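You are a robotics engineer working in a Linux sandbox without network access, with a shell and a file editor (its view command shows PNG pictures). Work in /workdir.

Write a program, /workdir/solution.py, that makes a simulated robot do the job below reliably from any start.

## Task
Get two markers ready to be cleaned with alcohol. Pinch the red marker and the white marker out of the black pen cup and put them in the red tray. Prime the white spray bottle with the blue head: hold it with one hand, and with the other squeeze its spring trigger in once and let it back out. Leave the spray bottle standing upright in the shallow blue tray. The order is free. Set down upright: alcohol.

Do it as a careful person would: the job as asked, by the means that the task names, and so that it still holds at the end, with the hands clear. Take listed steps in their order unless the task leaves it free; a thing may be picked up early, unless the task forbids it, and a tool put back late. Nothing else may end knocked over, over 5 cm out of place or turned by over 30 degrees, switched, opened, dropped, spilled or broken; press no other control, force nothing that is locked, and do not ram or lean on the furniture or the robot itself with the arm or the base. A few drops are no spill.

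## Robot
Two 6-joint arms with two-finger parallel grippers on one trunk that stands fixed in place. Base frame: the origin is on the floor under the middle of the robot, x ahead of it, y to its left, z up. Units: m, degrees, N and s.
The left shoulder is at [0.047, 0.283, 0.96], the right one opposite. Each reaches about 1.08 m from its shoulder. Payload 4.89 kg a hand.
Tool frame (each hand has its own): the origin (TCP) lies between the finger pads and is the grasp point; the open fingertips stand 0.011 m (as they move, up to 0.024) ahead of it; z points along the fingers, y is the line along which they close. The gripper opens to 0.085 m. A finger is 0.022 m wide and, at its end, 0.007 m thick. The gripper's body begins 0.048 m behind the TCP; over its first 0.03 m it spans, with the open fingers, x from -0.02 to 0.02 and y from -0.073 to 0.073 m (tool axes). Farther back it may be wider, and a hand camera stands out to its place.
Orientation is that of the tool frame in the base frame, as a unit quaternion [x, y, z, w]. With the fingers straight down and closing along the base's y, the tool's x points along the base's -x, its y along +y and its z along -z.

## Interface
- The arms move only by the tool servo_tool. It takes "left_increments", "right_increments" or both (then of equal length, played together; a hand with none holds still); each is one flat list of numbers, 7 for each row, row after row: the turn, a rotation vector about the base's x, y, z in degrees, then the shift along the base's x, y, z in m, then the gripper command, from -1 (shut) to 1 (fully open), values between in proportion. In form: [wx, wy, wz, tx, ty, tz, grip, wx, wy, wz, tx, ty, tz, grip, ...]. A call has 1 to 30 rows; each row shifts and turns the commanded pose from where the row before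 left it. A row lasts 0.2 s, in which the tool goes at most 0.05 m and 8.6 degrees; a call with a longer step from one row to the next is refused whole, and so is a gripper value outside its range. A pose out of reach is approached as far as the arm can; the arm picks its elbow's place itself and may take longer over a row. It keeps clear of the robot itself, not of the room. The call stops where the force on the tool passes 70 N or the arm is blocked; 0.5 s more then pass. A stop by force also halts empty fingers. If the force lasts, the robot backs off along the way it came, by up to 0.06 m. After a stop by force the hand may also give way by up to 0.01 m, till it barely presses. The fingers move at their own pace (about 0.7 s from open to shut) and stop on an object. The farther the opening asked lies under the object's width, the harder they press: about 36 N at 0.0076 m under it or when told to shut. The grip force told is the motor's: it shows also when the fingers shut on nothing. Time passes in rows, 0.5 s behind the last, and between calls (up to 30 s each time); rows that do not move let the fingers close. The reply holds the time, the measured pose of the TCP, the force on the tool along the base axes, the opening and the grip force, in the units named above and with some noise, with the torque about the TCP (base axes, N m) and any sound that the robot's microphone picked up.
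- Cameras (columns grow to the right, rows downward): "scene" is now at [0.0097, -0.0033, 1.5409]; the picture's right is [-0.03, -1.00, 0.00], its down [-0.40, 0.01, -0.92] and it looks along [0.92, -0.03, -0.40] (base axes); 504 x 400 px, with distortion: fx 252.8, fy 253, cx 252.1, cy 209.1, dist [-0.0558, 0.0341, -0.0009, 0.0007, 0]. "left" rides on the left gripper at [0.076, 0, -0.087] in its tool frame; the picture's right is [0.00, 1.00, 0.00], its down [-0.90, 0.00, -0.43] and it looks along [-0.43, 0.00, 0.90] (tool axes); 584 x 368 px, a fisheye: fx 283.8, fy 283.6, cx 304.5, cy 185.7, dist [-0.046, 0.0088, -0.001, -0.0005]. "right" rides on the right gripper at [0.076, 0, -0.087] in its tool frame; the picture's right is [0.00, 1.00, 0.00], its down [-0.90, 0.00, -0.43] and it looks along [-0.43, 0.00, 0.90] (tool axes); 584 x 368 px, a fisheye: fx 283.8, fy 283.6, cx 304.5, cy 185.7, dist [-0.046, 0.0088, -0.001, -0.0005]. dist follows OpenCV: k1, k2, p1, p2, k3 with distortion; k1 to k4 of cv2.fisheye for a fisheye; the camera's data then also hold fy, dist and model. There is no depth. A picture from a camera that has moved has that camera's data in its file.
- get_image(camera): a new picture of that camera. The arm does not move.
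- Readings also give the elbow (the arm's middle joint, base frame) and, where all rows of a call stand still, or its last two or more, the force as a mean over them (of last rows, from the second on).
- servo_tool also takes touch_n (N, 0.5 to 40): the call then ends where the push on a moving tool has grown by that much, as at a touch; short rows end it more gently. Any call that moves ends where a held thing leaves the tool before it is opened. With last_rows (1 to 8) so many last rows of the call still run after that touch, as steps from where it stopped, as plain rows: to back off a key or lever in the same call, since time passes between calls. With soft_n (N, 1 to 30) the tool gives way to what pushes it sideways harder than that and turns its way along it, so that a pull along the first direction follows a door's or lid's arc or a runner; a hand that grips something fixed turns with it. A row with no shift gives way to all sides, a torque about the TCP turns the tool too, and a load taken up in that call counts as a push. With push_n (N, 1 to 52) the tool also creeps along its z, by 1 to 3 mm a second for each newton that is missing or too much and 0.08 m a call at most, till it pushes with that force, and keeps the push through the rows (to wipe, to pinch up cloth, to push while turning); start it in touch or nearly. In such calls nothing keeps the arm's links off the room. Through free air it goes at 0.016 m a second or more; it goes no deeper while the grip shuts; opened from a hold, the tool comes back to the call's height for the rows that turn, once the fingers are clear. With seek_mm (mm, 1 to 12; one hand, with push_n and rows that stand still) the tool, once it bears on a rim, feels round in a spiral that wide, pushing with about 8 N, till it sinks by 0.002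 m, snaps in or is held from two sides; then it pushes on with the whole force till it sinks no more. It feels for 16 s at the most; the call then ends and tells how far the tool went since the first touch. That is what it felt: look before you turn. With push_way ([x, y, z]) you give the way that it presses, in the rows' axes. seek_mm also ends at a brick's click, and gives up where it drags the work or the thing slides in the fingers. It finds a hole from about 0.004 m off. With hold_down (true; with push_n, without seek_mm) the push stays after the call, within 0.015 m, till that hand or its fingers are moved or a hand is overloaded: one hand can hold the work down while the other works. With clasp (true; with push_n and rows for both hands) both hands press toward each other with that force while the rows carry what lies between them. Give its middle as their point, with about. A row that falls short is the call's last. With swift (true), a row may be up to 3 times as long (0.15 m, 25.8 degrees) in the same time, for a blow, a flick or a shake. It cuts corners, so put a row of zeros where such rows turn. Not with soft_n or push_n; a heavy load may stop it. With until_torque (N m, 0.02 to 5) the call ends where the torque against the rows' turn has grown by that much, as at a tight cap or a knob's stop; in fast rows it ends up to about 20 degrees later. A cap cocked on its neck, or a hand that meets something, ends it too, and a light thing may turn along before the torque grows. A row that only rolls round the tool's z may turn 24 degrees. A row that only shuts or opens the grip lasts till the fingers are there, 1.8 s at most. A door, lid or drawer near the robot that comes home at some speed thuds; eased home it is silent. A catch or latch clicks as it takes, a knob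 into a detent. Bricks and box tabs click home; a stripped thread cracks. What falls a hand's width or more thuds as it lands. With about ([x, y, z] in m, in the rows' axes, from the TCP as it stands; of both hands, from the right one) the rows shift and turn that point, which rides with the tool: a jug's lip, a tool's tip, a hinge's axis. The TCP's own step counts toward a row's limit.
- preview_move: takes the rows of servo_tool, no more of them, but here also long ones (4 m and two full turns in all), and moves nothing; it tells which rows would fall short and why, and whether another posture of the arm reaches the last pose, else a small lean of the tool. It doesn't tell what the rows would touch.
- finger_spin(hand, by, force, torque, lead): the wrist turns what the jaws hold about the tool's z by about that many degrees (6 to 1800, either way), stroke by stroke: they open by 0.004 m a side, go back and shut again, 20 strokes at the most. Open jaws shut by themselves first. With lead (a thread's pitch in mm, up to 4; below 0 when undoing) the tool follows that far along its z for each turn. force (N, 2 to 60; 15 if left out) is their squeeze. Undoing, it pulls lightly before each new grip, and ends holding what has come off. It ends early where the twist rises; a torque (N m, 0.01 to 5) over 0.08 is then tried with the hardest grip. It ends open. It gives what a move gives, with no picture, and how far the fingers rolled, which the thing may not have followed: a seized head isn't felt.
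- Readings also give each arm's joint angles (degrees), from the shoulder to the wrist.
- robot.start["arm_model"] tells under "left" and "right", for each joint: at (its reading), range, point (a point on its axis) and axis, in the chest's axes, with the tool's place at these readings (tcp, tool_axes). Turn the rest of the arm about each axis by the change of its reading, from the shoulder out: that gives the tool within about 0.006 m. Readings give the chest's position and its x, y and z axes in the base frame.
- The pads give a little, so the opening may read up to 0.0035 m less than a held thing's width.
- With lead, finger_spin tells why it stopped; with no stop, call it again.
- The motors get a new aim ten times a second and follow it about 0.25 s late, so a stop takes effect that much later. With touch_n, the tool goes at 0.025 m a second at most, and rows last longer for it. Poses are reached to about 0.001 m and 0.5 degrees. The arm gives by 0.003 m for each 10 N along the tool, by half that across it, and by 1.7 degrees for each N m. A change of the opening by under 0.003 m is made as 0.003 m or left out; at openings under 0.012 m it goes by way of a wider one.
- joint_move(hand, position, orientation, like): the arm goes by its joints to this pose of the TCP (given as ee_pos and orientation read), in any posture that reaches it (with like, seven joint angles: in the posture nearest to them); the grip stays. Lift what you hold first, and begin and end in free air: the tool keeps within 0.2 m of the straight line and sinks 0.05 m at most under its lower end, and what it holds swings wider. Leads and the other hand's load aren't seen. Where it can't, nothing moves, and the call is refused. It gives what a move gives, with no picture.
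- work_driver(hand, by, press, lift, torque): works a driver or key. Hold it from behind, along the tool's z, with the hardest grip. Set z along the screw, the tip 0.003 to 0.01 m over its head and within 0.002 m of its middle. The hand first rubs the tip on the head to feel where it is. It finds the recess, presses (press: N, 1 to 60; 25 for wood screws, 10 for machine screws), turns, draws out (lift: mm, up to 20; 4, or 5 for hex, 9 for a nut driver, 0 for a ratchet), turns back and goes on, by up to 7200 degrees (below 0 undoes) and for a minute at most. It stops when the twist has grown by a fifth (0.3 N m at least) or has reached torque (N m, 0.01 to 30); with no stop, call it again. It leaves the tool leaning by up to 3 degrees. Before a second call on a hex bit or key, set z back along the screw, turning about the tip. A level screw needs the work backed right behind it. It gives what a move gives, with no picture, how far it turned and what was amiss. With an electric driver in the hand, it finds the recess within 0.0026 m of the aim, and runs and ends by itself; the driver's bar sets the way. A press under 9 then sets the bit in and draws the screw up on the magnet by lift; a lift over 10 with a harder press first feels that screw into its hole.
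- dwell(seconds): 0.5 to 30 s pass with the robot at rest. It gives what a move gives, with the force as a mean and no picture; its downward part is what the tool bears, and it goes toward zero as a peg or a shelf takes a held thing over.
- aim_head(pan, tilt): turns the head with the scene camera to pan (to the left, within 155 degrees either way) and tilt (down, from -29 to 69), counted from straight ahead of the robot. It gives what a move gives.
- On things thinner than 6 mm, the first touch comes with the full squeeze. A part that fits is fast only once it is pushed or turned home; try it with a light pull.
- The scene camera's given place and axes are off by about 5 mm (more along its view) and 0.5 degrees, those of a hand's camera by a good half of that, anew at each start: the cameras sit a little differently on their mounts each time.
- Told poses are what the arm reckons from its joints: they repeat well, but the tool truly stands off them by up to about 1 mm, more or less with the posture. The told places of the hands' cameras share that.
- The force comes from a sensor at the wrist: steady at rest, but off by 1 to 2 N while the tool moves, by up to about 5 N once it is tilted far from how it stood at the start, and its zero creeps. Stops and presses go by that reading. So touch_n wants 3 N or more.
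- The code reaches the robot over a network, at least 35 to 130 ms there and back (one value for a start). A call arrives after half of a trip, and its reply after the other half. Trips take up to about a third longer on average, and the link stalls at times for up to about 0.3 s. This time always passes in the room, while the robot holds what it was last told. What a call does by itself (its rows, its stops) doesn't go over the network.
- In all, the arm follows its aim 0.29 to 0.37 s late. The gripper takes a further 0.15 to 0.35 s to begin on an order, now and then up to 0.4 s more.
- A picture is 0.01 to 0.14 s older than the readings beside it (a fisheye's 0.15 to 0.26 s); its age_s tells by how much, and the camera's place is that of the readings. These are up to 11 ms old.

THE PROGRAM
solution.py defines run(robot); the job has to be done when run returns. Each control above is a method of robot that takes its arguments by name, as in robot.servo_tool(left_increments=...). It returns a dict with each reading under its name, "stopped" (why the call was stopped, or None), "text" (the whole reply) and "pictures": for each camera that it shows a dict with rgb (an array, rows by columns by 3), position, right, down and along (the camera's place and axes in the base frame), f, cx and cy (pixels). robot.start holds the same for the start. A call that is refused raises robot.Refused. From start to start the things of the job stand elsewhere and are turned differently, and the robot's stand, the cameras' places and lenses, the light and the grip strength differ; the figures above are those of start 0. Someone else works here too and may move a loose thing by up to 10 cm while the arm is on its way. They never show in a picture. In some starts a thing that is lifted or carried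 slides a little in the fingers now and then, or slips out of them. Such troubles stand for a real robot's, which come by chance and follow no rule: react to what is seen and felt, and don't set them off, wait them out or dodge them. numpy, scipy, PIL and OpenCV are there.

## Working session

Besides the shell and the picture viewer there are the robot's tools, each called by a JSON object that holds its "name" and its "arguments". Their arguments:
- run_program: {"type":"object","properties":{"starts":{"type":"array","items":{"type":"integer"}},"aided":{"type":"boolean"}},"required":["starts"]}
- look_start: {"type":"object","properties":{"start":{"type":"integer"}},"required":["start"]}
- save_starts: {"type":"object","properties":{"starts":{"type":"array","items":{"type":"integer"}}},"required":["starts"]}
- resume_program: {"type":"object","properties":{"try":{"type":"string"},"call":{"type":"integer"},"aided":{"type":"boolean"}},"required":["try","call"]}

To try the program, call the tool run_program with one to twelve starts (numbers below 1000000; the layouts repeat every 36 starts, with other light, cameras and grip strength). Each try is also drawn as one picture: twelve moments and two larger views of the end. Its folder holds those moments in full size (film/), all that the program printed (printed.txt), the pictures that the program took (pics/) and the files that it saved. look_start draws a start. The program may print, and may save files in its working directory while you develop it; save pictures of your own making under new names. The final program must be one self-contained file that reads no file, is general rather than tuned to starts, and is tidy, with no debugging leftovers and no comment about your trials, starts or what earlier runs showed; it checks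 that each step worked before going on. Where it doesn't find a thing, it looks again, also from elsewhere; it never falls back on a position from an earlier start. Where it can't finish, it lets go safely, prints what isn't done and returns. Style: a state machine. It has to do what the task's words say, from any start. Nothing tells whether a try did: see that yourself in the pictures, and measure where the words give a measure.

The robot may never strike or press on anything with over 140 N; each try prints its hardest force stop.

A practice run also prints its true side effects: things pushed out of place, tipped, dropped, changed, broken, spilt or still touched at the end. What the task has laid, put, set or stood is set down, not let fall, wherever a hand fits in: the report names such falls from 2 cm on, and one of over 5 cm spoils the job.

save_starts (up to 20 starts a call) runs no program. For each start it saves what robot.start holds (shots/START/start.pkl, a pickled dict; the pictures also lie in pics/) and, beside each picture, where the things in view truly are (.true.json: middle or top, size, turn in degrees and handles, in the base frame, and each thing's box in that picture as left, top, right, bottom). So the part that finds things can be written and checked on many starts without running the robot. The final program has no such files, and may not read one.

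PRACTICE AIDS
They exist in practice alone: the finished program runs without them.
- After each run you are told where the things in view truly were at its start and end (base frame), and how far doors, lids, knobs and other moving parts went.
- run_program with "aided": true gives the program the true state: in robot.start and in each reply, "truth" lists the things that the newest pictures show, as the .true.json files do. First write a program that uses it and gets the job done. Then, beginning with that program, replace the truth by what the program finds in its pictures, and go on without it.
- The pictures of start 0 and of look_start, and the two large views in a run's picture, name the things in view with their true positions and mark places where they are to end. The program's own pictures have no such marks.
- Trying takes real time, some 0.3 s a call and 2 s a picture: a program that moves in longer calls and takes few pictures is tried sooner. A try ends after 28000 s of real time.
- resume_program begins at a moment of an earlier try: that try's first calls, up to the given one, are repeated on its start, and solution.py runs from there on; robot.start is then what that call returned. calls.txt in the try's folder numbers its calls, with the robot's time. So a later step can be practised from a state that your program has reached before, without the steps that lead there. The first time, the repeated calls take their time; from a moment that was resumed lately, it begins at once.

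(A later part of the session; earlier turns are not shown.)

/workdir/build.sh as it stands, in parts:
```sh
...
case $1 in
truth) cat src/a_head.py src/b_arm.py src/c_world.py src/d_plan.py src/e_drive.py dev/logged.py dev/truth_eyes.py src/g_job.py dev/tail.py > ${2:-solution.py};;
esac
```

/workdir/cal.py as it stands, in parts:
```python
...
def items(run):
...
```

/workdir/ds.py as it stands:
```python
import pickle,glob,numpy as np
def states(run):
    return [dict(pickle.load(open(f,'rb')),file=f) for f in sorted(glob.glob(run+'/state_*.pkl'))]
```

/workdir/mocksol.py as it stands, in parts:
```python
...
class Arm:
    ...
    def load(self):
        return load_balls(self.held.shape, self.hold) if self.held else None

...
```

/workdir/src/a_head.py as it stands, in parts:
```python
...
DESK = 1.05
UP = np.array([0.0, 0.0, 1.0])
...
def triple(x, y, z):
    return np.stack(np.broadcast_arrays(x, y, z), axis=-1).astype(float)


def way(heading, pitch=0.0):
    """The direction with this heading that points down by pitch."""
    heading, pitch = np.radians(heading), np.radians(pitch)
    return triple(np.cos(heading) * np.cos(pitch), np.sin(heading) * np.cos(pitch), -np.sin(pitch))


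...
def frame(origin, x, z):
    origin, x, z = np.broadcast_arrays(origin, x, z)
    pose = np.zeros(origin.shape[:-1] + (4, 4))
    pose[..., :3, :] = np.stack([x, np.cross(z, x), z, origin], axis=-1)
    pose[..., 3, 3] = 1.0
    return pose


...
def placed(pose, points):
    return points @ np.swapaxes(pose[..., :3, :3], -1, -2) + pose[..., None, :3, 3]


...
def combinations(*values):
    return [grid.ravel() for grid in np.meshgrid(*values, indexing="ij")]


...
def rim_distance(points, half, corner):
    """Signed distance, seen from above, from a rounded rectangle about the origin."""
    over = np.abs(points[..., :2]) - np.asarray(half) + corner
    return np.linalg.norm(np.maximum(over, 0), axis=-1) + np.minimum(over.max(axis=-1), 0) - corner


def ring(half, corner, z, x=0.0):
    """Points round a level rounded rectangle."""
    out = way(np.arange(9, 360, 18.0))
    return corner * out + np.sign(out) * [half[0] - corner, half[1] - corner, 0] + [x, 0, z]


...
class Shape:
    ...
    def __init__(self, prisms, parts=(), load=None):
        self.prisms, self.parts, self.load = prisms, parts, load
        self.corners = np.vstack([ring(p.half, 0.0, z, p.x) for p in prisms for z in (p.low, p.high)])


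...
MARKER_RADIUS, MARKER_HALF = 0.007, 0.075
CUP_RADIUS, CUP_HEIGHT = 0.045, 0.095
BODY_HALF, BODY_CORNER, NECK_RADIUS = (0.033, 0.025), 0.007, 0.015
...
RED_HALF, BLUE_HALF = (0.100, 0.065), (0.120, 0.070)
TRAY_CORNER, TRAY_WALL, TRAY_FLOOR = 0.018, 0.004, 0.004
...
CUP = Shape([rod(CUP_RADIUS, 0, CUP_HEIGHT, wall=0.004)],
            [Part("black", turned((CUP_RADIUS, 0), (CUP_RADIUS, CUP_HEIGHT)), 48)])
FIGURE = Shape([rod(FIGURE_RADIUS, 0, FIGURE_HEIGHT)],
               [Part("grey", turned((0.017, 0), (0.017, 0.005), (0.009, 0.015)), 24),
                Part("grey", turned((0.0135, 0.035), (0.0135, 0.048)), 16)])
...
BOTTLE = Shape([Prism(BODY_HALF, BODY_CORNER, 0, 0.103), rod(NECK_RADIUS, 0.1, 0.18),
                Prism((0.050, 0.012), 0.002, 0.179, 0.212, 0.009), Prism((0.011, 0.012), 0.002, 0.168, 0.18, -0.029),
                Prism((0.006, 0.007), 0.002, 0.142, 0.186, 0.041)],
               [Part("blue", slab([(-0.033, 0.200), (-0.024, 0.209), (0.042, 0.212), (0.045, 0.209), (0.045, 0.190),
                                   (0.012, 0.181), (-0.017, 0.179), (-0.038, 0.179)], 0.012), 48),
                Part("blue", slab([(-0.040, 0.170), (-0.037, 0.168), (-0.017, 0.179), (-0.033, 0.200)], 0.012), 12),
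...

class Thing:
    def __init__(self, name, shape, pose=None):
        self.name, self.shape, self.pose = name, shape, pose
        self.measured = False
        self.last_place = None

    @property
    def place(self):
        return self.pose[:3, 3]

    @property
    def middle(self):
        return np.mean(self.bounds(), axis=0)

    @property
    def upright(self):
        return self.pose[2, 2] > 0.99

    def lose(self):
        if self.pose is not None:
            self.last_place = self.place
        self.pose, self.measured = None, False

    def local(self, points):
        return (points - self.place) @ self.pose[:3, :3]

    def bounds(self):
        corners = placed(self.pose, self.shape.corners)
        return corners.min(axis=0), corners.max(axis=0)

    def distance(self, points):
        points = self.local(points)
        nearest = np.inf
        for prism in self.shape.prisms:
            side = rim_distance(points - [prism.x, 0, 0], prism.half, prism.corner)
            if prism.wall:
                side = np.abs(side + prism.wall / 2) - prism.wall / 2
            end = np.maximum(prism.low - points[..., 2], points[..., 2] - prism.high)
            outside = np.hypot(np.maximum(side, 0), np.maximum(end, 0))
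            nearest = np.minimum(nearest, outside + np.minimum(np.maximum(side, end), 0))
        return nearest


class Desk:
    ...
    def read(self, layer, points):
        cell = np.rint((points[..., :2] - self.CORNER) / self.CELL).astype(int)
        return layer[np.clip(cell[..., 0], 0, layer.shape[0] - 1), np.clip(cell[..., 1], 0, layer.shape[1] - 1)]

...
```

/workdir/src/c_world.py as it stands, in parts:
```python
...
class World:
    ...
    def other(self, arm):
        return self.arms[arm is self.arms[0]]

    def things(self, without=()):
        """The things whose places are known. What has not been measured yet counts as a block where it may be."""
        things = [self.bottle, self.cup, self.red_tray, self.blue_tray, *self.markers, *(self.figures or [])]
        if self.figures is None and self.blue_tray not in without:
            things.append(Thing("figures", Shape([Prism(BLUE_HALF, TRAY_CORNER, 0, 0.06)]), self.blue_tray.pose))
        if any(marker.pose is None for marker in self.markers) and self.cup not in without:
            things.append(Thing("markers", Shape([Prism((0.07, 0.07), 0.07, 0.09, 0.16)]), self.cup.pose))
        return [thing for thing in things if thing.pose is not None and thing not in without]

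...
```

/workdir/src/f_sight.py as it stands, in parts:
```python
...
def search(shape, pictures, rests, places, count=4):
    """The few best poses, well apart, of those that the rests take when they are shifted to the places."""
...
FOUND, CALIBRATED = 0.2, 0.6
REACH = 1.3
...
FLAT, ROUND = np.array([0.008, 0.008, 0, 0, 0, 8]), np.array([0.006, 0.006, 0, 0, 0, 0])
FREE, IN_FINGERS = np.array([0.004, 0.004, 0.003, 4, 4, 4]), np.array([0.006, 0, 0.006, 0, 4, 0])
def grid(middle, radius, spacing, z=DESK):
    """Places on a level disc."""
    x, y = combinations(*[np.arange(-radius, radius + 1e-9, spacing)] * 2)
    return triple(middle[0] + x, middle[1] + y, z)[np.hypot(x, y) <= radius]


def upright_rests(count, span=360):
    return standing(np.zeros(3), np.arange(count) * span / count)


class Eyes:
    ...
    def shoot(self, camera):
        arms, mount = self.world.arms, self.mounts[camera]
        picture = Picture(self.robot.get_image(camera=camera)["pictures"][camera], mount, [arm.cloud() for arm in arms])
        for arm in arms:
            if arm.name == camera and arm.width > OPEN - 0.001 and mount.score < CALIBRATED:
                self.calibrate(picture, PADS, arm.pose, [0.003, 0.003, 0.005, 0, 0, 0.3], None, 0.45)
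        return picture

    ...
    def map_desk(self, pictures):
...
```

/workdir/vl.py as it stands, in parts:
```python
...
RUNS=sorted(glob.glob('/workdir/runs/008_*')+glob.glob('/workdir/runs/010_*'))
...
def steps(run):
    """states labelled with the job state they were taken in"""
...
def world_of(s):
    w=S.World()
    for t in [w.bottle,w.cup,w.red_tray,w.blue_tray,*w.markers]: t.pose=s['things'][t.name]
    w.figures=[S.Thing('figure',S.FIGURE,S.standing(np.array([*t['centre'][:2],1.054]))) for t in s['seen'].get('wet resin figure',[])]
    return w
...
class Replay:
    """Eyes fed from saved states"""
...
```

```bash
cd /workdir && cat src/f_sight.py; cat vl.py
```

```text
# ---------------------------------------------------------------- pictures

WOOD = np.array([215.0, 200.0, 150.0], np.float32)


def ramp(values, zero, one):
    return np.clip((values - zero) / (one - zero), 0, 1)


class Mount:
    """How a camera truly sits, from where it is told to sit, and how well the fit scored that showed it."""

    def __init__(self):
        self.offset, self.score = np.eye(4), 0.0


class Picture:
    """A picture with its colours balanced on the desk's wood, and the balls of the arms as they stood."""

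    def __init__(self, data, mount, arms):
        self.told, self.mount = frame(*(np.array(data[key]) for key in ("position", "right", "along"))), mount
        self.focal, self.centre = np.array([data["f"], data["fy"]]), np.array([data["cx"], data["cy"]])
        self.distortion, self.fisheye = data["dist"], data["model"] == "fisheye"
        rgb = cv2.GaussianBlur(np.asarray(data["rgb"], np.float32), (0, 0), 0.6)
        red, green, blue = np.moveaxis(rgb, -1, 0)
        wood = (red > 100) & (np.abs(green - 0.91 * red) < 0.11 * red) & (np.abs(blue - 0.66 * red) < 0.15 * red)
        self.rgb = rgb * WOOD / (np.median(rgb[wood], axis=0) if wood.sum() > 500 else 0.9 * WOOD)
        centres, radii = np.vstack([arm.centres for arm in arms]), np.concatenate([arm.radii for arm in arms])
        outside = np.linalg.norm(centres - self.position, axis=1) > radii + 0.025
        self.centres, self.radii = centres[outside], radii[outside] + 0.003

    @property
    def view(self):
        """The camera's true pose, as far as it is known by now."""
        return self.told @ self.mount.offset

    @property
    def position(self):
        return self.view[:3, 3]

    @cached_property
    def colours(self):
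        """For each colour, how well each pixel has it, from 0 to 1."""
        total = self.rgb.sum(axis=-1) + 10
        r, g, b = np.moveaxis(self.rgb, -1, 0) / total
        light, redness, coolness = total / WOOD.sum(), r - g - 2.5 * np.maximum(g - b, 0), b - r
        hue = (g - r) / np.maximum(coolness, 0.01)
        return {"red": ramp(redness, 0.03, 0.15) * ramp(light, 0.06, 0.12),
                "scarlet": ramp(redness * total, 25, 150),
                "teal": ramp(coolness, 0.10, 0.22) * ramp(hue, 0.42, 0.54),
                "blue": ramp(coolness, 0.06, 0.22) * ramp(hue, 0.68, 0.56),
                "white": ramp(coolness, -0.095, -0.035) * ramp(coolness, 0.2, 0.12) * ramp(light, 0.35, 0.7),
                "grey": ramp(coolness, -0.08, -0.03) * ramp(coolness, 0.26, 0.14),
                "black": ramp(light, 0.55, 0.3) * ramp(redness * light, 0.05, 0.02) * ramp(coolness, 0.25, 0.15),
                "wood": ramp(light, 0.45, 0.6) * (r - g < 0.06) * (b > 0.2) * ((coolness < -0.06) | (light > 1.1))}

    def project(self, points):
        x, y, z = np.moveaxis(((points - self.position) @ self.view[:3, :3]).astype(np.float32), -1, 0)
        k = self.distortion
        if self.fisheye:
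            radius = np.hypot(x, y) + 1e-9
            angle = np.arctan2(radius, z)
            square = angle * angle
            scale = angle * (1 + square * (k[0] + square * (k[1] + square * (k[2] + square * k[3])))) / radius
            u, v, seen = x * scale, y * scale, angle < 1.04
        else:
            a, b = x / np.maximum(z, 0.01), y / np.maximum(z, 0.01)
            square = a * a + b * b
            scale = 1 + square * (k[0] + square * (k[1] + square * k[4]))
            u = a * scale + 2 * k[2] * a * b + k[3] * (square + 2 * a * a)
            v, seen = b * scale + k[2] * (square + 2 * b * b) + 2 * k[3] * a * b, square < 2.5
        return np.where(seen[..., None], np.stack([u, v], axis=-1) * self.focal + self.centre, -9).astype(np.float32)

    @staticmethod
    def sample(layer, pixels):
        """The layer's values at a table of pixels."""
        return cv2.remap(layer.astype(np.float32, copy=False), pixels, None, cv2.INTER_LINEAR)

    def shows(self, points, things=()):
        """Which points lie in the picture, hidden by neither the arms nor these things."""
        pixels = self.project(points)
        shown = np.all((pixels > 6) & (pixels < np.subtract(self.rgb.shape[1::-1], 7)), axis=-1)
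        rays, centres = points - self.position, self.centres - self.position
        along = np.clip(unit(rays) @ centres.T, 0, np.linalg.norm(rays, axis=1, keepdims=True))
        shown &= np.all(dot(centres, centres) + along * (along - 2 * unit(rays) @ centres.T) > self.radii ** 2, axis=1)
        if things:
            way_out = points[:, None] - np.arange(0.005, 0.25, 0.005)[:, None] * unit(rays)[:, None]
            ahead = dot(way_out - self.position, rays[:, None]) > 0
            for thing in things:
                low, high = thing.bounds()
                near = ahead & np.all((way_out > low - 0.002) & (way_out < high + 0.002), axis=-1)
                near[near] = thing.distance(way_out[near]) < 0.0015
                shown &= ~near.any(axis=1)
        return shown


# ---------------------------------------------------------------- fitting outlines

PROBE_PIXELS = np.array([-6.0, -2.5, -0.9, 0.9, 2.5, 6.0])
Fit = namedtuple("Fit", "score shown pose")


class Outline:
    """Probes just inside and outside the outline that a part has in a picture, fixed to the thing."""

    def __init__(self, picture, part, pose, things=None):
        self.picture, self.layer = picture, picture.colours[part.colour]
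        rays = placed(pose, part.corners) - picture.position
        sight = unit(rays.mean(axis=0))
        view = frame(sight, unit(np.cross(sight, picture.view[:3, 1])), sight)[:3, :3]
        flat = rays @ view[:, :2] / np.maximum(rays @ view[:, 2:], 0.01)
        hull = cv2.convexHull(flat.astype(np.float32), returnPoints=False).ravel()
        hull = np.append(hull, hull[0])
        marks = np.append(0, np.cumsum(np.linalg.norm(np.diff(flat[hull], axis=0), axis=1)))
        at = np.interp((np.arange(part.probes) + 0.5) / part.probes * marks[-1], marks, np.arange(len(hull)))
        start, edge = rays[hull[at.astype(int)]], np.diff(rays[hull], axis=0)[at.astype(int)]
        points = start + (at % 1)[:, None] * edge
        pixel = np.linalg.norm(points, axis=1, keepdims=True) / picture.focal[0]
        probes = points[:, None] + np.clip(pixel * PROBE_PIXELS, -0.006, 0.006)[..., None] * unit(np.cross(edge, points))[:, None]
        if things is not None:
            probes = probes[picture.shows(points + picture.position, things)]
        self.probes = placed(np.linalg.inv(pose), probes + picture.position)

    def contrast(self, poses):
        """For each pose, the sum over the probes of how much more the inside has the colour than the outside."""
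        pixels = self.picture.project(placed(poses, self.probes[::2, [0, -1]].reshape(-1, 3)))
        values = self.picture.sample(self.layer, pixels)
        return 2 * np.sum(values[:, ::2] - values[:, 1::2], axis=1)

    def match(self, poses):
        """Like contrast, and sharper: it also asks for an edge right on the outline."""
        pixels = self.picture.project(placed(poses, self.probes.reshape(-1, 3)))
        deep, inner, _, _, outer, far = self.picture.sample(self.layer, pixels).reshape(len(poses), -1, 6).T
        rgb = self.picture.sample(self.picture.rgb, pixels).reshape(len(poses), -1, 6, 3)
        edge = np.linalg.norm(rgb[:, :, 2] - rgb[:, :, 3], axis=-1).T
        return np.sum(0.25 * (deep - far) + 0.25 * (inner - outer) + 0.6 * inner * edge / (edge + 40), axis=0)


def refine(shape, pose, pictures, spread, things=(), pivot=None, rounds=12):
    """The pose near this one in which the shape fits the pictures best.

    Spread tells how far it may shift along and turn about the axes of the pivot, which is level unless given.
    """
    pivot = standing(pose[:3, 3]) if pivot is None else pivot
    rest, spread = np.linalg.inv(pivot) @ pose, np.asarray(spread, float)
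    random, mean, covariance = np.random.default_rng(0), np.zeros(6), np.eye(6)
    probes = len(pictures) * sum(part.probes for part in shape.parts)
    for remaining in range(rounds, -1, -1):
        pose = pivot @ twist(mean * spread) @ rest
        outlines = [Outline(picture, part, pose, things) for picture in pictures for part in shape.parts]
        outlines = [outline for outline in outlines if len(outline.probes)]
        shown = sum(len(outline.probes) for outline in outlines)
        if not remaining or not shown:
            return Fit(sum(outline.match(pose[None])[0] for outline in outlines) / max(shown, 0.2 * probes), shown / probes, pose)
        steps = random.multivariate_normal(mean, covariance, 30 * np.count_nonzero(spread), method="eigh")
        scores = sum(outline.match(pivot @ twist(steps * spread) @ rest) for outline in outlines) / shown
        best = steps[np.argsort(0.002 * dot(steps, steps) - scores)[:len(steps) // 7]]
        covariance = 0.2 * covariance + 0.8 * (best - mean).T @ (best - mean) / len(best)
        mean = best.mean(axis=0)


def search(shape, pictures, rests, places, count=4):
    """The few best poses, well apart, of those that the rests take when they are shifted to the places."""
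    part, found = shape.parts[0], []
    hints = [cv2.dilate(picture.colours[part.colour], np.ones((7, 7))) for picture in pictures]
    tiles = np.unique(np.rint(places / 0.12), axis=0, return_inverse=True)[1].ravel()
    for rest in rests:
        corners = placed(rest, part.corners)
        middles = places + np.average(corners, axis=0, weights=ramp(corners[:, 2], *corners[:, 2].max() - [0.2, 0]))
        likely = sum(picture.sample(hint, picture.project(middles[None]))[0] > 0.3 for picture, hint in zip(pictures, hints))
        for tile in np.unique(tiles[likely > 0]):
            poses = shifted(rest, places[(tiles == tile) & (likely > 0)])
            middle = shifted(rest, (poses[:, :3, 3] - rest[:3, 3]).mean(axis=0))
            scores = sum(Outline(picture, part, middle).contrast(poses) for picture in pictures for part in shape.parts)
            found.append((scores.max(), poses[scores.argmax()]))
    best = []
    for _, pose in sorted(found, key=lambda pair: -pair[0]):
        if all(np.abs(placed(pose, shape.corners) - placed(other, shape.corners)).max() > 0.025 for other in best):
            best.append(pose)
            if len(best) == count:
                break
    return best


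# ---------------------------------------------------------------- finding and measuring

FOUND, CALIBRATED = 0.2, 0.6
REACH = 1.3
PADS = Shape([rod(OPEN, 0, 0.01)], [Part("black", np.column_stack(combinations(
    [-0.0105, 0.0105], [0.043 * side, 0.0445 * side], [-0.0285, 0.009])), 48) for side in (-1, 1)])
# How far a fit may shift and turn a thing, along and about x, y and z.
FLAT, ROUND = np.array([0.008, 0.008, 0, 0, 0, 8]), np.array([0.006, 0.006, 0, 0, 0, 0])
FREE, IN_FINGERS = np.array([0.004, 0.004, 0.003, 4, 4, 4]), np.array([0.006, 0, 0.006, 0, 4, 0])


def grid(middle, radius, spacing, z=DESK):
    """Places on a level disc."""
    x, y = combinations(*[np.arange(-radius, radius + 1e-9, spacing)] * 2)
    return triple(middle[0] + x, middle[1] + y, z)[np.hypot(x, y) <= radius]


def upright_rests(count, span=360):
    return standing(np.zeros(3), np.arange(count) * span / count)


class Eyes:
    """Takes pictures and keeps the world's things up to date with them."""

    def __init__(self, robot, world):
        self.robot, self.world = robot, world
        self.mounts = {camera: Mount() for camera in ("scene", "left", "right")}

    def shoot(self, camera):
        arms, mount = self.world.arms, self.mounts[camera]
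        picture = Picture(self.robot.get_image(camera=camera)["pictures"][camera], mount, [arm.cloud() for arm in arms])
        for arm in arms:
            if arm.name == camera and arm.width > OPEN - 0.001 and mount.score < CALIBRATED:
                self.calibrate(picture, PADS, arm.pose, [0.003, 0.003, 0.005, 0, 0, 0.3], None, 0.45)
        return picture

    @staticmethod
    def calibrate(picture, shape, pose, spread, things, least):
        """Corrects the mount of the picture's camera by a shape whose pose is known."""
        mount, view = picture.mount, picture.view
        fit = refine(shape, pose, [picture], spread, things, view, rounds=16)
        if fit.score > max(mount.score, least):
            mount.offset = np.linalg.inv(picture.told) @ pose @ np.linalg.inv(fit.pose) @ view
            mount.score = fit.score

    def calibrate_head(self, picture):
        parts = [part._replace(corners=placed(thing.pose, part.corners))
                 for thing in self.world.fixtures for part in thing.shape.parts]
        self.calibrate(picture, Shape(TRUNK.prisms, parts), np.eye(4), [0.005, 0.005, 0.008, 0.5, 0.5, 0.5], (), FOUND)

    def map_desk(self, pictures):
        points = Desk.POINTS.reshape(-1, 3)
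        bare = np.zeros(Desk.POINTS.shape[:2], bool)
        for picture in pictures:
            wood = picture.sample(picture.colours["wood"], picture.project(Desk.POINTS)) > 0.5
            wood[wood] = picture.shows(points[wood.ravel()])
            bare |= wood
        labels = ndimage.label(ndimage.binary_opening(bare, iterations=2))[0]
        if not labels.any():
            raise Setback("the desk is not in sight")
        bare &= ndimage.binary_dilation(labels == np.bincount(labels[labels > 0]).argmax(), iterations=2)
        bearing, reach = heading_of(Desk.POINTS).astype(int) // 2 + 90, np.linalg.norm(Desk.POINTS[..., :2], axis=-1)
        edge = np.full(181, np.inf)
        np.minimum.at(edge, bearing[bare], reach[bare])
        self.world.desk = Desk(reach >= ndimage.grey_opening(edge, 7)[bearing], bare)

    def fit(self, thing, pictures, spread, pose=None, pivot=None):
        others = [other for other in self.world.things([thing]) if other.measured]
        return refine(thing.shape, thing.pose if pose is None else pose, pictures, spread, others, pivot)

    def spread(self, thing):
        if thing in self.world.markers or not thing.upright:
            return FREE
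        return ROUND if thing.shape in (CUP, FIGURE) else FLAT

    def best_fit(self, thing, pictures, kinds):
        """The best fit among kinds of poses, each given as rests, places and spread; None if the thing is not there."""
        fits = [self.fit(thing, pictures, spread, pose)
                for rests, places, spread in kinds for pose in search(thing.shape, pictures, rests, places)]
        return max((fit for fit in fits if fit.score > FOUND), key=lambda fit: fit.score * fit.shown ** 0.5, default=None)

    def locate(self, thing, pictures, near=None):
        """Looks for a tray, the cup or the bottle, near a place or on the whole desk; tells whether it is there."""
        desk = self.world.desk
        places = grid(np.zeros(2), REACH, 0.01) if near is None else grid(near, 0.13, 0.006)
        places = places[desk.read(desk.beyond, places) < 0]
        if thing.shape is CUP:
            kinds = [(upright_rests(1), places, ROUND)]
        elif thing.shape is BOTTLE:
            kinds = [(upright_rests(18), places, FLAT)]
        else:
            kinds = [(upright_rests(15, 180), places, FLAT)]
        fit = self.best_fit(thing, pictures, kinds)
        if fit:
            thing.pose, thing.measured = fit.pose, near is not None
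        return fit
"""vision lab"""
import ds, glob, numpy as np, cv2, pickle, time, types
S=types.ModuleType('S'); S.__name__='mocksol'
exec(compile(''.join(open(f'/workdir/{f}.py').read() for f in ['src/a_head','src/b_arm','src/c_world','src/d_plan','src/f_sight','dev/logged']),'S','exec'),S.__dict__)
RUNS=sorted(glob.glob('/workdir/runs/008_*')+glob.glob('/workdir/runs/010_*'))
def pic(s):
    cl=[S.Arm(n).cloud(a['joints'],a['width']) for n,a in s['arms'].items()]
    return S.Picture(s['pic'],S.Mount(),cl)
def draw(p,shape,pose,things=(),im=None,col=(0,255,0),scale=1):
    im=cv2.resize(np.clip(p.rgb,0,255).astype(np.uint8),None,fx=scale,fy=scale,interpolation=cv2.INTER_CUBIC) if im is None else im
    for part in shape.parts:
        o=S.Outline(p,part,pose,things)
        if len(o.probes):
            for u in p.project(S.placed(pose,o.probes[:,2:4].mean(1))): cv2.circle(im,tuple(np.rint((u+0.5)*scale-0.5).astype(int).tolist()),1,col,-1)
    return im
def crop(p,shape,pose,things=(),size=300,extra=()):
    uv=p.project(S.placed(pose,shape.corners)); uv=uv[uv[:,0]!=-9]; c=(uv.max(0)+uv.min(0))/2; h=max((uv.max(0)-uv.min(0)).max()/2*1.2,20)
    sc=size/2/h; im=draw(p,shape,pose,things,scale=sc)
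    for sh,po,col in extra: draw(p,sh,po,things,im,col,sc)
    return cv2.getRectSubPix(im,(size,size),tuple(((c+0.5)*sc).tolist()))
def steps(run):
    """states labelled with the job state they were taken in"""
    lab={};cur=''
    import re
    for l in open(run+'/log.txt'):
        if l.startswith('=='): cur=l[3:].strip(); idx=len(lab)
        m=re.match(r'\s+\[(\d+)\] get_image',l)
        if m: lab[int(m.group(1))]=(cur,idx)
    groups={}
    for s in ds.states(run): groups.setdefault(lab[s['n']],[]).append(s)
    return [(k[0],v) for k,v in groups.items()]
def world_of(s):
    w=S.World()
    for t in [w.bottle,w.cup,w.red_tray,w.blue_tray,*w.markers]: t.pose=s['things'][t.name]
    w.figures=[S.Thing('figure',S.FIGURE,S.standing(np.array([*t['centre'][:2],1.054]))) for t in s['seen'].get('wet resin figure',[])]
    return w
def solid(w,without): return [t for t in [w.bottle,w.cup,w.red_tray,w.blue_tray,*w.markers,*w.figures] if t.pose is not None and t not in without]
def err(a,b): return np.append(1000*(a[:3,3]-b[:3,3]),S.turn_between(b,a))
def camframe(p):
    return p.view
def correct(p,v):
    p.mount.offset=np.linalg.inv(S.twist(np.asarray(v))); return p
CAL={**pickle.load(open('/workdir/cal0.pkl','rb')),**pickle.load(open('/workdir/cal1.pkl','rb'))}

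class Replay:
    """Eyes fed from saved states"""
    def __init__(s):
        s.w=S.World(); s.e=S.Eyes(s,s.w)
    def get_image(s,camera): return {'pictures':{camera:s.cur['pic']}}
    def shoot(s,st):
        s.cur=st
        for a in s.w.arms:
            d=st['arms'][a.name]; a.joints,a.pose,a.width=d['joints'],d['pose'],d['width']
        return s.e.shoot(st['camera'])
np.set_printoptions(precision=2,suppress=True,linewidth=200)
```

```bash
cd /workdir && cat ds.py ev1.py ev2.py mock.py all.sh mont.py; ls runs; ls runs/010_start38 runs/010_start38/pics | head -120
```

```text
import pickle,glob,numpy as np
def states(run):
    return [dict(pickle.load(open(f,'rb')),file=f) for f in sorted(glob.glob(run+'/state_*.pkl'))]
from vl import *
import mont,sys
rng=np.random.default_rng(1); R={}; ims=[]
FLAT=[.008,.008,0,0,0,5]; ROUND=[.006,.006,0,0,0,0]
def test(name,run,t,w,ss,spread,show=False):
    P=[pic(s) for s in ss]; t0=time.time()
    start=S.standing(t.place)@S.twist(rng.normal(size=6)*0.6*np.array(spread))@np.linalg.inv(S.standing(t.place))@t.pose
    f=S.refine(t.shape,start,P,spread,solid(w,[t])); e=err(f.pose,t.pose)
    R.setdefault(name,[]).append([*e,f.score,f.shown,time.time()-t0,int(run.split('start')[1])])
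    if show: ims.append(crop(P[0],t.shape,f.pose,solid(w,[t])))
for k,run in enumerate(RUNS):
    G=steps(run)
    if len(G)<4: continue
    g=[v for n,v in G if n=='pinch_marker'][0]; w=world_of(g[3]); sh=k in(0,5,14)
    test('red tray',run,w.red_tray,w,g[:1],FLAT,sh); test('cup',run,w.cup,w,g[1:3],ROUND,sh)
    test('white',run,w.markers[0],w,g[1:3],ROUND,sh); test('red',run,w.markers[1],w,g[1:3],ROUND,sh)
    g=[v for n,v in G if n=='take_bottle'][0]; w=world_of(g[4])
    test('blue tray',run,w.blue_tray,w,g[:2],FLAT,sh)
    for i,f in enumerate(w.figures): test('figure',run,f,w,g[:2],ROUND,sh and i==0)
    test('bottle',run,w.bottle,w,g[2:4],[.008,.008,0,0,0,8],sh)
np.set_printoptions(precision=2,suppress=True,linewidth=200)
for k,v in R.items():
    v=np.array(v); print(k,len(v),'rms',np.sqrt((v[:,:6]**2).mean(0)),'max',np.abs(v[:,:6]).max(0),'score',np.percentile(v[:,6],[0,50,100]),'shown',np.percentile(v[:,7],[0,50]),'t',v[:,8].mean().round(2))
mont.mont(ims,'v/a.png',7,0.85)
pickle.dump(R,open('R.pkl','wb'))
from vl import *
import mont,sys
ims=[];R={}
for k,run in enumerate(RUNS):
    G=steps(run)
    if len(G)<4: continue
    r=Replay(); P=[r.shoot(s) for s in G[0][1]]; t0=time.time(); r.e.map_desk(P); t1=time.time()-t0
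    tw=world_of(G[1][1][0]); line=[]
    for t,tt in zip(r.w.fixtures,tw.fixtures):
        t0=time.time(); f=r.e.locate(t,P)
        if not f: line.append(f'{t.name} NONE'); continue
        e=err(f.pose,tt.pose); e[5]=(e[5]+90)%180-90 if 'tray' in t.name else e[5]*(t.name!='pen cup')
        R.setdefault(t.name,[]).append([*e[[0,1,5]],f.score,f.shown,time.time()-t0])
        if np.hypot(*e[:2])>40 or abs(e[5])>25: line.append(f'{t.name} {e[[0,1,5]].round()} {f.score:.2f}')
    if line: print(run[14:],line)
    if run.endswith(('start0','start48','start55','start40')):
        d=r.w.desk; im=np.dstack([(d.beyond<0)*120+(d.room>0)*100,(d.room>0)*200,d.clutter*6000]).astype(np.uint8)[::-1,::-1].copy()
        cv2.circle(im,(160,160),3,(255,255,255)); ims.append(cv2.resize(im,None,fx=2,fy=2,interpolation=0))
for k,v in R.items():
    v=np.array(v); print(k,len(v),'rms',np.sqrt((v[:,:3]**2).mean(0)),'max',np.abs(v[:,:3]).max(0),'score',np.percentile(v[:,3],[0,50,100]),'shown',np.percentile(v[:,4],[0,50]),'t',v[:,5].mean().round(2))
mont.mont(ims,'v/a.png',2,0.9)
"""A kinematic stand-in for the robot, to try the planner offline."""
import sys, pickle, json, io, contextlib, time, numpy as np, importlib
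from scipy.spatial.transform import Rotation as Rot
S=importlib.import_module('mocksol')
import kin
def layout(n):
    d=pickle.load(open(f'/workdir/shots/{n}/start.pkl','rb')); T={}
    for c in ['scene','left','right']:
        for t in json.load(open(f'/workdir/shots/{n}/pics/000_{c}.true.json'))['things']:
            if 'trigger' in t['name']: continue
            t=dict(t)
            if 'top' in t: t['centre']=[*t['top'][:2],1.062]; t['tilt']=0
            T[(t['name'],tuple(np.round(t['centre'][:2],3)))]=t
    T=[t for t in T.values() if t['name']!='wet resin figure']
    return d,T
EXTRA=json.load(open('/workdir/extra.json'))
class Mock:
    mock=True
    class Refused(Exception): pass
    def __init__(s,n,rng=None):
        d,T=layout(n); s.t=0; s.pan=d['head pan, tilt'][0]
        T=[t for t in T if t['name'] not in('tape roll',) and not(t['name']=='marker pen' and t['tilt']>5)]
        for t in EXTRA.get(str(n),[]):
            if not any(u['name']==t['name'] for u in T): T.append(t)
        s.T=T
        if not any(t['name']=='pen cup' for t in T):
            m=min((t for t in T if t['name']=='marker pen'),key=lambda t:t['centre'][0]); T.append(dict(name='pen cup',centre=[m['centre'][0]+0.007,m['centre'][1]-0.012,1.097],yaw=0,tilt=0))
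        tray=[t for t in T if t['name']=='drip tray'][0]
        for a in (-0.06,0.04):
            T.append(dict(name='wet resin figure',centre=list(np.array(tray['centre'])+a*S.way(tray['yaw'])),yaw=0,tilt=0))
        s.arms={}
        for h in('left','right'):
            a=S.Arm(h); a.update(d); s.arms[h]=a; a.obj=None
        s.start=s.reply()
    def reply(s,stopped=None):
        r={'t':round(s.t,1),'stopped':stopped,'head pan, tilt':[s.pan,30],'text':'','truth':[dict(t,centre=[round(float(v),4) for v in t['centre']]) for t in s.T]}
        for h,a in s.arms.items():
            r.update({h+'_ee_pos':a.pose[:3,3].round(4).tolist(),h+'_orientation':Rot.from_matrix(a.pose[:3,:3]).as_quat().tolist(),h+'_joint angles':np.insert(a.joints,2,0).round(1).tolist(),h+'_grip_width':round(a.width,4),h+'_grip_force':35 if a.width>getattr(a,'ask',1)+0.002 else 0,h+'_wrist_force':[0,0,0]})
        return r
    def move(s,a,pose,flip):
        q=kin.ik(a.name,pose[:3,3],pose[:3,:3],flip)
        if q is None or not kin.ok(q): return False
        a.joints,a.pose=q,pose
        if a.obj:
            t,hold=a.obj; P=pose@hold; t['centre']=P[:3,3].tolist(); t['tilt']=float(np.degrees(np.arccos(np.clip(P[2,2],-1,1)))); t['yaw']=float(S.heading_of(P[:3,0]))
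        return True
    def servo_tool(s,touch_n=None,**kw):
        stopped=None
        for k,v in kw.items():
            a=s.arms[k.split('_')[0]]; rows=np.reshape(v,(-1,7))
            if len(rows)>30 or np.linalg.norm(rows[:,:3],axis=1).max()>8.6 or np.linalg.norm(rows[:,3:6],axis=1).max()>0.05: raise s.Refused('row too long')
            s.t+=0.2*len(rows)+0.6
            for r in rows:
                P=a.pose.copy(); P[:3,:3]=Rot.from_rotvec(r[:3],degrees=True).as_matrix()@P[:3,:3]; P[:3,3]+=r[3:6]
                if not s.move(a,P,a.joints[4]<0): stopped='out of reach'; break
                if touch_n and a.obj:
                    t=a.obj[0]; low=t['centre'][2]-(0.106 if t['name'][0]=='a' else 0.007)
                    if low<1.0545 and (t['name'][0]!='a' or low<1.0505 or np.linalg.norm(np.subtract(t['centre'],[u for u in s.T if u['name']=='drip tray'][0]['centre'])[:2])<0.1) or S.placed(a.pose,S.hand_balls(0.014)[:30,:3])[:,2].min()-0.004<1.0545: stopped='touch'; break
            ask=(rows[-1,6]+1)/2*0.085
            if abs(ask-getattr(a,'ask',0.085))>1e-3:
                a.ask=ask; a.width=ask; a.obj=None
                for t in s.T:
                    c=np.array(t['centre']); rel=(c-a.pose[:3,3])@a.pose[:3,:3]
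                    if t['name']=='marker pen' and ask<0.014 and abs(rel[1])<0.008 and np.linalg.norm(rel)<0.07:
                        a.width=0.0135; a.obj=(t,np.linalg.inv(a.pose)@S.standing(c))
                    if t['name'][0]=='a' and ask<0.05 and np.linalg.norm(rel)<0.07:
                        if ask>0.03: a.width=0.051; continue
                        a.width=0.030 if a.pose[2,3]>c[2]+0.025 else 0.042 if a.pose[2,3]>c[2] else 0.05 if abs(S.way(t['yaw'])@a.pose[:3,1])<0.7 else 0.066; a.obj=(t,np.linalg.inv(a.pose)@S.standing(c,t['yaw']))
        return s.reply(stopped)
    def joint_move(s,hand,position,orientation,like):
        a=s.arms[hand]; P=np.eye(4); P[:3,:3]=Rot.from_quat(orientation).as_matrix(); P[:3,3]=position
        s.move(a,P,like[5]<0); s.t+=3; return s.reply()
    def aim_head(s,pan,tilt): s.pan=pan; s.t+=1; return s.reply()
    def dwell(s,seconds): return s.reply()
    def get_image(s,camera):
        p=np.array([0,0,1.53]) if camera=='scene' else S.placed(s.arms[camera].pose,S.CAMERA_AT[None])[0]
        return dict(truth=s.reply()['truth'],pictures={camera:dict(position=p)},stopped=None,text='')
if __name__=='__main__':
    verbose=sys.argv[1]=='-v'
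    for n in map(int,sys.argv[1+verbose:]):
        out=io.StringIO(); t0=time.time()
        try:
            m=Mock(n)
            with contextlib.redirect_stdout(out): S.run(m)
        except Exception as e:
            import traceback; out.write('EXC '+traceback.format_exc()[-700:].replace('\n',' / '))
        L=out.getvalue().split('\n')
        if verbose: print('\n'.join(L))
        print(n,'%.0fs'%(time.time()-t0),'robot %.0fs'%m.t,' '.join(l[3:8] for l in L if l.startswith('==') and 'choose' not in l),[l for l in L if l and l[0] not in ' ='],flush=True)
export OMP_NUM_THREADS=1; (python3 mock.py $(seq 0 17) > m1.txt & python3 mock.py $(seq 18 35) > m2.txt; wait); cat m1.txt m2.txt | cut -c1-260 | sed 's/Both markers lie.*/OK/; s/surve pinch lay_m pinch lay_m/M/'
import sys
from PIL import Image, ImageDraw
def mont(files,out,cols=2,scale=1.0):
    ims=[Image.open(f).convert('RGB') if isinstance(f,str) else Image.fromarray(f) for f in files]
    w=max(i.width for i in ims); h=max(i.height for i in ims)
    W=Image.new('RGB',(w*cols,h*((len(ims)+cols-1)//cols)))
    for k,i in enumerate(ims):
        W.paste(i,(w*(k%cols),h*(k//cols)))
        if isinstance(files[k],str): ImageDraw.Draw(W).text((w*(k%cols)+3,h*(k//cols)+3),files[k].split('/')[-1],fill=(255,255,0))
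    if scale!=1: W=W.resize((int(W.width*scale),int(W.height*scale)),Image.LANCZOS)
    W.save(out)
if __name__=='__main__':
    mont(sys.argv[4:],sys.argv[1],int(sys.argv[2]),float(sys.argv[3]))
003_start0
004_start0
005_start0
006_start12
006_start35
006_start4
007_start0
007_start1
007_start2
007_start3
008_start0
008_start10
008_start13
008_start14
008_start15
008_start16
008_start3
008_start5
008_start6
008_start7
008_start8
008_start9
009_start0
010_start38
010_start40
010_start41
010_start45
010_start46
010_start47
010_start48
010_start49
010_start54
010_start55
010_start56
010_start57
runs/010_start38:
calls.txt
film
film.png
log.txt
pics
printed.txt
solution.py
state_004.pkl
state_006.pkl
state_009.pkl
state_011.pkl
state_014.pkl
state_018.pkl
state_020.pkl
state_023.pkl
state_025.pkl
state_028.pkl
state_030.pkl
state_036.pkl
state_038.pkl
state_040.pkl
state_044.pkl
state_046.pkl
state_049.pkl
state_051.pkl
state_054.pkl
state_056.pkl
state_062.pkl
state_065.pkl
state_067.pkl
state_070.pkl
state_072.pkl
state_077.pkl
state_079.pkl
state_082.pkl
state_084.pkl
state_093.pkl
state_096.pkl
state_098.pkl
state_100.pkl
state_103.pkl
state_105.pkl
state_112.pkl
state_113.pkl
state_115.pkl
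state_118.pkl
state_120.pkl
state_122.pkl
state_127.pkl
state_129.pkl
state_135.pkl
state_139.pkl

runs/010_start38/pics:
000_left.json
000_left.png
000_right.json
000_right.png
000_scene.json
000_scene.png
005_scene.json
005_scene.png
007_scene.json
007_scene.png
010_left.json
010_left.png
013_left.json
013_left.png
018_left.json
018_left.png
023_left.json
023_left.png
026_left.json
026_left.png
030_left.json
030_left.png
032_scene.json
032_scene.png
036_left.json
036_left.png
038_scene.json
038_scene.png
045_left.json
045_left.png
048_left.json
048_left.png
050_left.json
050_left.png
056_left.json
056_left.png
058_left.json
058_left.png
062_left.json
062_left.png
064_scene.json
064_scene.png
068_left.json
068_left.png
070_scene.json
070_scene.png
077_left.json
077_left.png
081_right.json
081_right.png
084_right.json
084_right.png
088_left.json
088_left.png
090_left.json
090_left.png
097_right.json
097_right.png
099_right.json
099_right.png
102_right.json
102_right.png
105_scene.json
105_scene.png
116_right.json
```

View /workdir/start0/pics/000_scene.png

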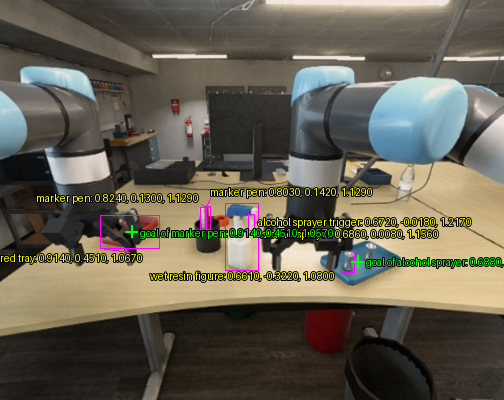

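```bash
cd /workdir && python3 - <<'EOF'
import re
p='src/a_head.py'; s=open(p).read()
s=s.replace('''        self.corners = np.vstack([ring(p.half, 0.0, z, p.x) for p in prisms for z in (p.low, p.high)])
''','''        self.corners = np.vstack([ring(p.half, p.corner, z, p.x) for p in prisms for z in (p.low, p.high)])

    def offset(self, a, b):
        """How far the shape stands out of one of these poses when it takes the other."""
        return cdist(placed(a, self.corners), placed(b, self.corners)).min(axis=1).max()
''')
s=s.replace('''class Thing:
    def __init__(self, name, shape, pose=None):
        self.name, self.shape, self.pose = name, shape, pose
        self.measured = False
        self.last_place = None
''','''class Thing:
    """A thing on the desk. Its pose is None while it is not found, and its doubt tells how far off that may be."""

    def __init__(self, name, shape, pose=None):
        self.name, self.shape, self.pose = name, shape, pose
        self.doubt, self.last_place = 0.0, None

    @property
    def measured(self):
        return self.pose is not None and not self.doubt
''')
s=s.replace('''        self.pose, self.measured = None, False
''','''        self.pose = None
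''')
s=s.replace('''        return corners.min(axis=0), corners.max(axis=0)

    def distance(self, points):
        points = self.local(points)''','''        return corners.min(axis=0) - self.doubt, corners.max(axis=0) + self.doubt

    def surrounds(self, points):
        """Which points lie, seen from above, within the rim of this tray or cup."""
        return self.pose is not None and rim_distance(self.local(points), *self.shape.prisms[0][:2]) < 0

    def distance(self, points):
        points = self.local(points)''')
s=s.replace('''            nearest = np.minimum(nearest, outside + np.minimum(np.maximum(side, end), 0))
        return nearest
''','''            nearest = np.minimum(nearest, outside + np.minimum(np.maximum(side, end), 0))
        return nearest - self.doubt
''')
open(p,'w').write(s)

p='src/c_world.py'; s=open(p).read()
s=s.replace('''    def things(self, without=()):''','''    def floor(self, points):
        """The points, moved down to the floor of a tray or the cup, or else to the desk."""
        raised = False
        for vessel in (self.red_tray, self.blue_tray, self.cup):
            raised = raised | vessel.surrounds(points)
        return triple(points[..., 0], points[..., 1], DESK + TRAY_FLOOR * raised)

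    def things(self, without=()):''')
open(p,'w').write(s)

p='src/f_sight.py'; s=open(p).read()
s=s.replace('''        if all(np.abs(placed(pose, shape.corners) - placed(other, shape.corners)).max() > 0.025 for other in best):''','''        if all(shape.offset(pose, other) > 0.02 for other in best):''')
i=s.index('    def spread(self, thing):')
s=s[:i]+'''    def kinds(self, thing, places):
        """The ways in which a thing may rest at these places: its poses at the origin, the places, and their spread."""
        world = self.world
        if thing.shape is CUP:
            return [(upright_rests(1), places, ROUND)]
        if thing.shape.load is None:
            return [(upright_rests(15, 180), places, FLAT)]
        places = world.floor(places)
        if thing.shape is BOTTLE:
            lying = [upright_rests(18) @ frame(triple(0, 0, height), x, way(0)) for height, x in
                     [(BODY_HALF[1], way(90)), (BODY_HALF[1], way(-90)), (BODY_HALF[0], UP)]]
            return [(upright_rests(18), places, FLAT), (np.concatenate(lying), places, FREE)]
        kinds = [(leaning_rests([90], 18, 180), places, FLAT), (leaning_rests([78], 36), places, FREE)]
        if np.any(world.cup.surrounds(places)):
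            feet = world.floor(grid(world.cup.place, CUP_RADIUS - 0.01, 0.003))
            kinds += [(leaning_rests([0], 1), feet, ROUND), (leaning_rests([5, 20, 35], 12), feet, FREE)]
        return kinds

    def possible(self, thing, pose):
        """Whether the thing can have this pose without reaching into another."""
        if thing.shape.load is None:
            return True
        centres, radii = placed(pose, thing.shape.load[:, :3]), thing.shape.load[:, 3]
        others = [other for other in self.world.things([thing]) if other.measured] + [self.world.desk]
        return all(np.min(other.distance(centres) - radii) > -0.005 for other in others)

    def find(self, thing, pictures, near=None):
        """The best fit of a thing near a place, or anywhere on the desk; None if the pictures do not show it."""
        desk, fits = self.world.desk, []
        places = grid(np.zeros(2), REACH, 0.01) if near is None else grid(near, NEAR, 0.005)
        for rests, spots, spread in self.kinds(thing, places[desk.read(desk.beyond, places) < 0]):
            for pose in search(thing.shape, pictures, rests, spots):
                fit = self.fit(thing, pictures, spread, pose)
                if fit.score > FOUND and self.possible(thing, fit.pose):
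                    fits.append((fit.score * fit.shown ** 0.5 * (0.9 if spread is FREE else 1), fit))
        return max(fits, key=lambda pair: pair[0])[1] if fits else None

    def find_figures(self, pictures):
        world, tray = self.world, self.world.blue_tray
        places = grid(tray.place, BLUE_HALF[0], 0.003)
        world.figures = []
        for pose in search(FIGURE, pictures, upright_rests(1), world.floor(places[tray.surrounds(places)]), count=6):
            figure = Thing("figure", FIGURE, pose)
            fit = self.fit(figure, pictures, ROUND)
            if fit.score > FOUND and all(other.distance(fit.pose[:3, 3] + 0.01 * UP) > 0.01 for other in world.things()):
                figure.pose = fit.pose
                world.figures.append(figure)
'''
s=s.replace('''REACH = 1.3
''','''REACH, NEAR = 1.3, 0.13
''')
s=s.replace('''class Eyes:''','''def leaning_rests(tilts, count, span=360):
    """Poses of a marker that leans by these angles, with its foot on the floor."""
    heading, tilt = combinations(np.arange(count) * span / count, tilts)
    axis = way(heading, tilt - 90.0)
    origin = axis * MARKER_HALF * np.where(tilt[:, None] < 45, 1, UP) + MARKER_RADIUS * np.sin(np.radians(tilt))[:, None] * UP
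    return frame(origin, way(heading, tilt), axis)


class Eyes:''')
open(p,'w').write(s)
EOF
grep -n "def rests_in" -A3 src/d_plan.py
cat > ev3.py <<'EOF'
from vl import *
import mont,sys
R={}; ims=[]
def rec(name,run,f,t,t0):
    if f is None: R.setdefault(name+' NONE',[]).append([0]*6+[int(run.split('start')[1])]); return
    R.setdefault(name,[]).append([1000*t.shape.offset(f.pose,t.pose),*(1000*(f.pose[:3,3]-t.place)[[2]]),np.linalg.norm(f.pose[:3,3]-t.place)*1000,f.score,f.shown,time.time()-t0,int(run.split('start')[1])])
part=int(sys.argv[1])
for k,run in enumerate(RUNS):
    if k%2!=part: continue
    G=steps(run)
    if len(G)<4: continue
    r=Replay(); w=r.w; e=r.e
    P=[r.shoot(s) for s in G[0][1]]; e.map_desk(P)
    g=[v for n,v in G if n=='pinch_marker'][0]; tw=world_of(g[3])
    for t,tt in zip(w.fixtures,tw.fixtures):
        t0=time.time(); f=e.find(t,P); rec('survey '+t.name,run,f,tt,t0)
        t.pose=f.pose; t.doubt=0.03
    def meas(name,t,tt,P,near):
        t0=time.time(); f=e.find(t,P,near); rec(name,run,f,tt,t0)
        if f and name[0]!='X': t.pose=f.pose; t.doubt=0
        return f
    gb=[v for n,v in G if n=='take_bottle'][0]; twb=world_of(gb[4])
    P=[r.shoot(s) for s in gb[2:4]]; meas('bottle',w.bottle,twb.bottle,P,w.bottle.place)
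    P=[r.shoot(s) for s in g[:1]]; meas('red tray',w.red_tray,tw.red_tray,P,w.red_tray.place)
    for m,tm in zip(w.markers,tw.markers): meas('X empty tray '+m.name,m,tm,P,w.red_tray.place)
    P=[r.shoot(s) for s in g[1:3]]; meas('cup',w.cup,tw.cup,P,w.cup.place)
    for m,tm in zip(w.markers,tw.markers): meas(m.name,m,tm,P,w.cup.place)
    P=[r.shoot(s) for s in gb[:2]]; meas('blue tray',w.blue_tray,twb.blue_tray,P,w.blue_tray.place)
    t0=time.time(); e.find_figures(P)
    R.setdefault('figures',[]).append([len(w.figures),*[min(np.linalg.norm(f.place-t.place) for f in w.figures)*1000 for t in twb.figures],0,0,time.time()-t0,0])
    # the cup after the first marker has gone
    g2=[v for n,v in G if n=='pinch_marker']
    if len(g2)>1:
        P=[r.shoot(s) for s in g2[1][:2]]; tw2=world_of(g2[1][2])
        for m,tm in zip(w.markers,tw2.markers):
            if tm.upright: meas('2nd '+m.name,m,tm,P,w.cup.place)
            else:
                m.pose=None; meas('X gone '+m.name,m,tm,P,w.cup.place)
pickle.dump(R,open(f'R{part}.pkl','wb'))
EOF
cat > rep.py <<'EOF'
import pickle,numpy as np
np.set_printoptions(precision=2,suppress=True,linewidth=200)
R={}
for p in (0,1):
    for k,v in pickle.load(open(f'R{p}.pkl','rb')).items(): R.setdefault(k,[]).extend(v)
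for k,v in R.items():
    v=np.array(v); print(f'{k:32s}',len(v),'med',np.median(v[:,:-1],0),'max',np.abs(v[:,:-1]).max(0),'min',v[:,:-1].min(0)[3:5],'worst',int(v[v[:,0].argmax(),-1]))
EOF
export OMP_NUM_THREADS=1; time (python3 ev3.py 0 & python3 ev3.py 1; wait); python3 rep.py
```

```text
42:def rests_in(thing, tray):
43-    return thing.pose is not None and rim_distance(tray.local(thing.place), *tray.shape.prisms[0][:2]) < 0
44-
45-
survey spray bottle              23 med [24.78  0.   11.73  0.57  1.    5.62] max [58.89  0.   44.1   0.67  1.    8.93] min [0.37 0.57] worst 3
survey red tray                  23 med [11.37  0.   10.12  0.66  0.71  0.58] max [21.11  0.   20.18  0.87  1.    1.22] min [0.54 0.57] worst 38
survey pen cup                   23 med [10.05  0.   10.05  0.77  1.    0.29] max [23.01  0.   23.01  0.86  1.    0.79] min [0.59 1.  ] worst 38
survey blue tray                 23 med [14.62  0.   11.52  0.52  0.73  0.6 ] max [24.63  0.   23.99  0.81  1.    1.29] min [0.39 0.5 ] worst 55
bottle                           23 med [3.75 0.   2.09 0.49 1.   3.71] max [9.21 0.   4.99 0.59 1.   6.13] min [0.33 0.69] worst 38
red tray                         23 med [2.14 0.   1.52 0.83 1.   0.42] max [4.42 0.   3.56 0.87 1.   1.05] min [0.71 0.88] worst 48
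X empty tray white marker NONE   23 med [0. 0. 0. 0. 0. 0.] max [0 0 0 0 0 0] min [0 0] worst 0
X empty tray red marker NONE     21 med [0. 0. 0. 0. 0. 0.] max [0 0 0 0 0 0] min [0 0] worst 0
cup                              23 med [0.92 0.   0.92 0.58 1.   0.25] max [7.12 0.   2.14 0.65 1.   0.78] min [0.47 0.89] worst 48
white marker NONE                23 med [0. 0. 0. 0. 0. 0.] max [0 0 0 0 0 0] min [0 0] worst 0
red marker NONE                  23 med [0. 0. 0. 0. 0. 0.] max [0 0 0 0 0 0] min [0 0] worst 0
blue tray                        23 med [2.11 0.   1.59 0.79 0.92 0.67] max [5.21 0.   3.65 0.86 0.98 1.57] min [0.61 0.79] worst 40
figures                          23 med [2.   1.17 1.68 0.   0.   0.5 ] max [3.   3.72 2.86 0.   0.   1.17] min [0. 0.] worst 0
X gone white marker NONE         22 med [0. 0. 0. 0. 0. 0.] max [0 0 0 0 0 0] min [0 0] worst 0
2nd red marker NONE              23 med [0. 0. 0. 0. 0. 0.] max [0 0 0 0 0 0] min [0 0] worst 0
X empty tray red marker          2 med [350.16 -72.   291.54   0.23   0.42   0.89] max [390.04  72.   330.11   0.23   0.44   1.03] min [0.23 0.39] worst 57
X gone white marker              1 med [ 67.17 -11.87  66.72   0.59   0.38   1.97] max [67.17 11.87 66.72  0.59  0.38  1.97] min [0.59 0.38] worst 54
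real	4m21.332s
user	5m42.869s
sys	0m2.313s
```

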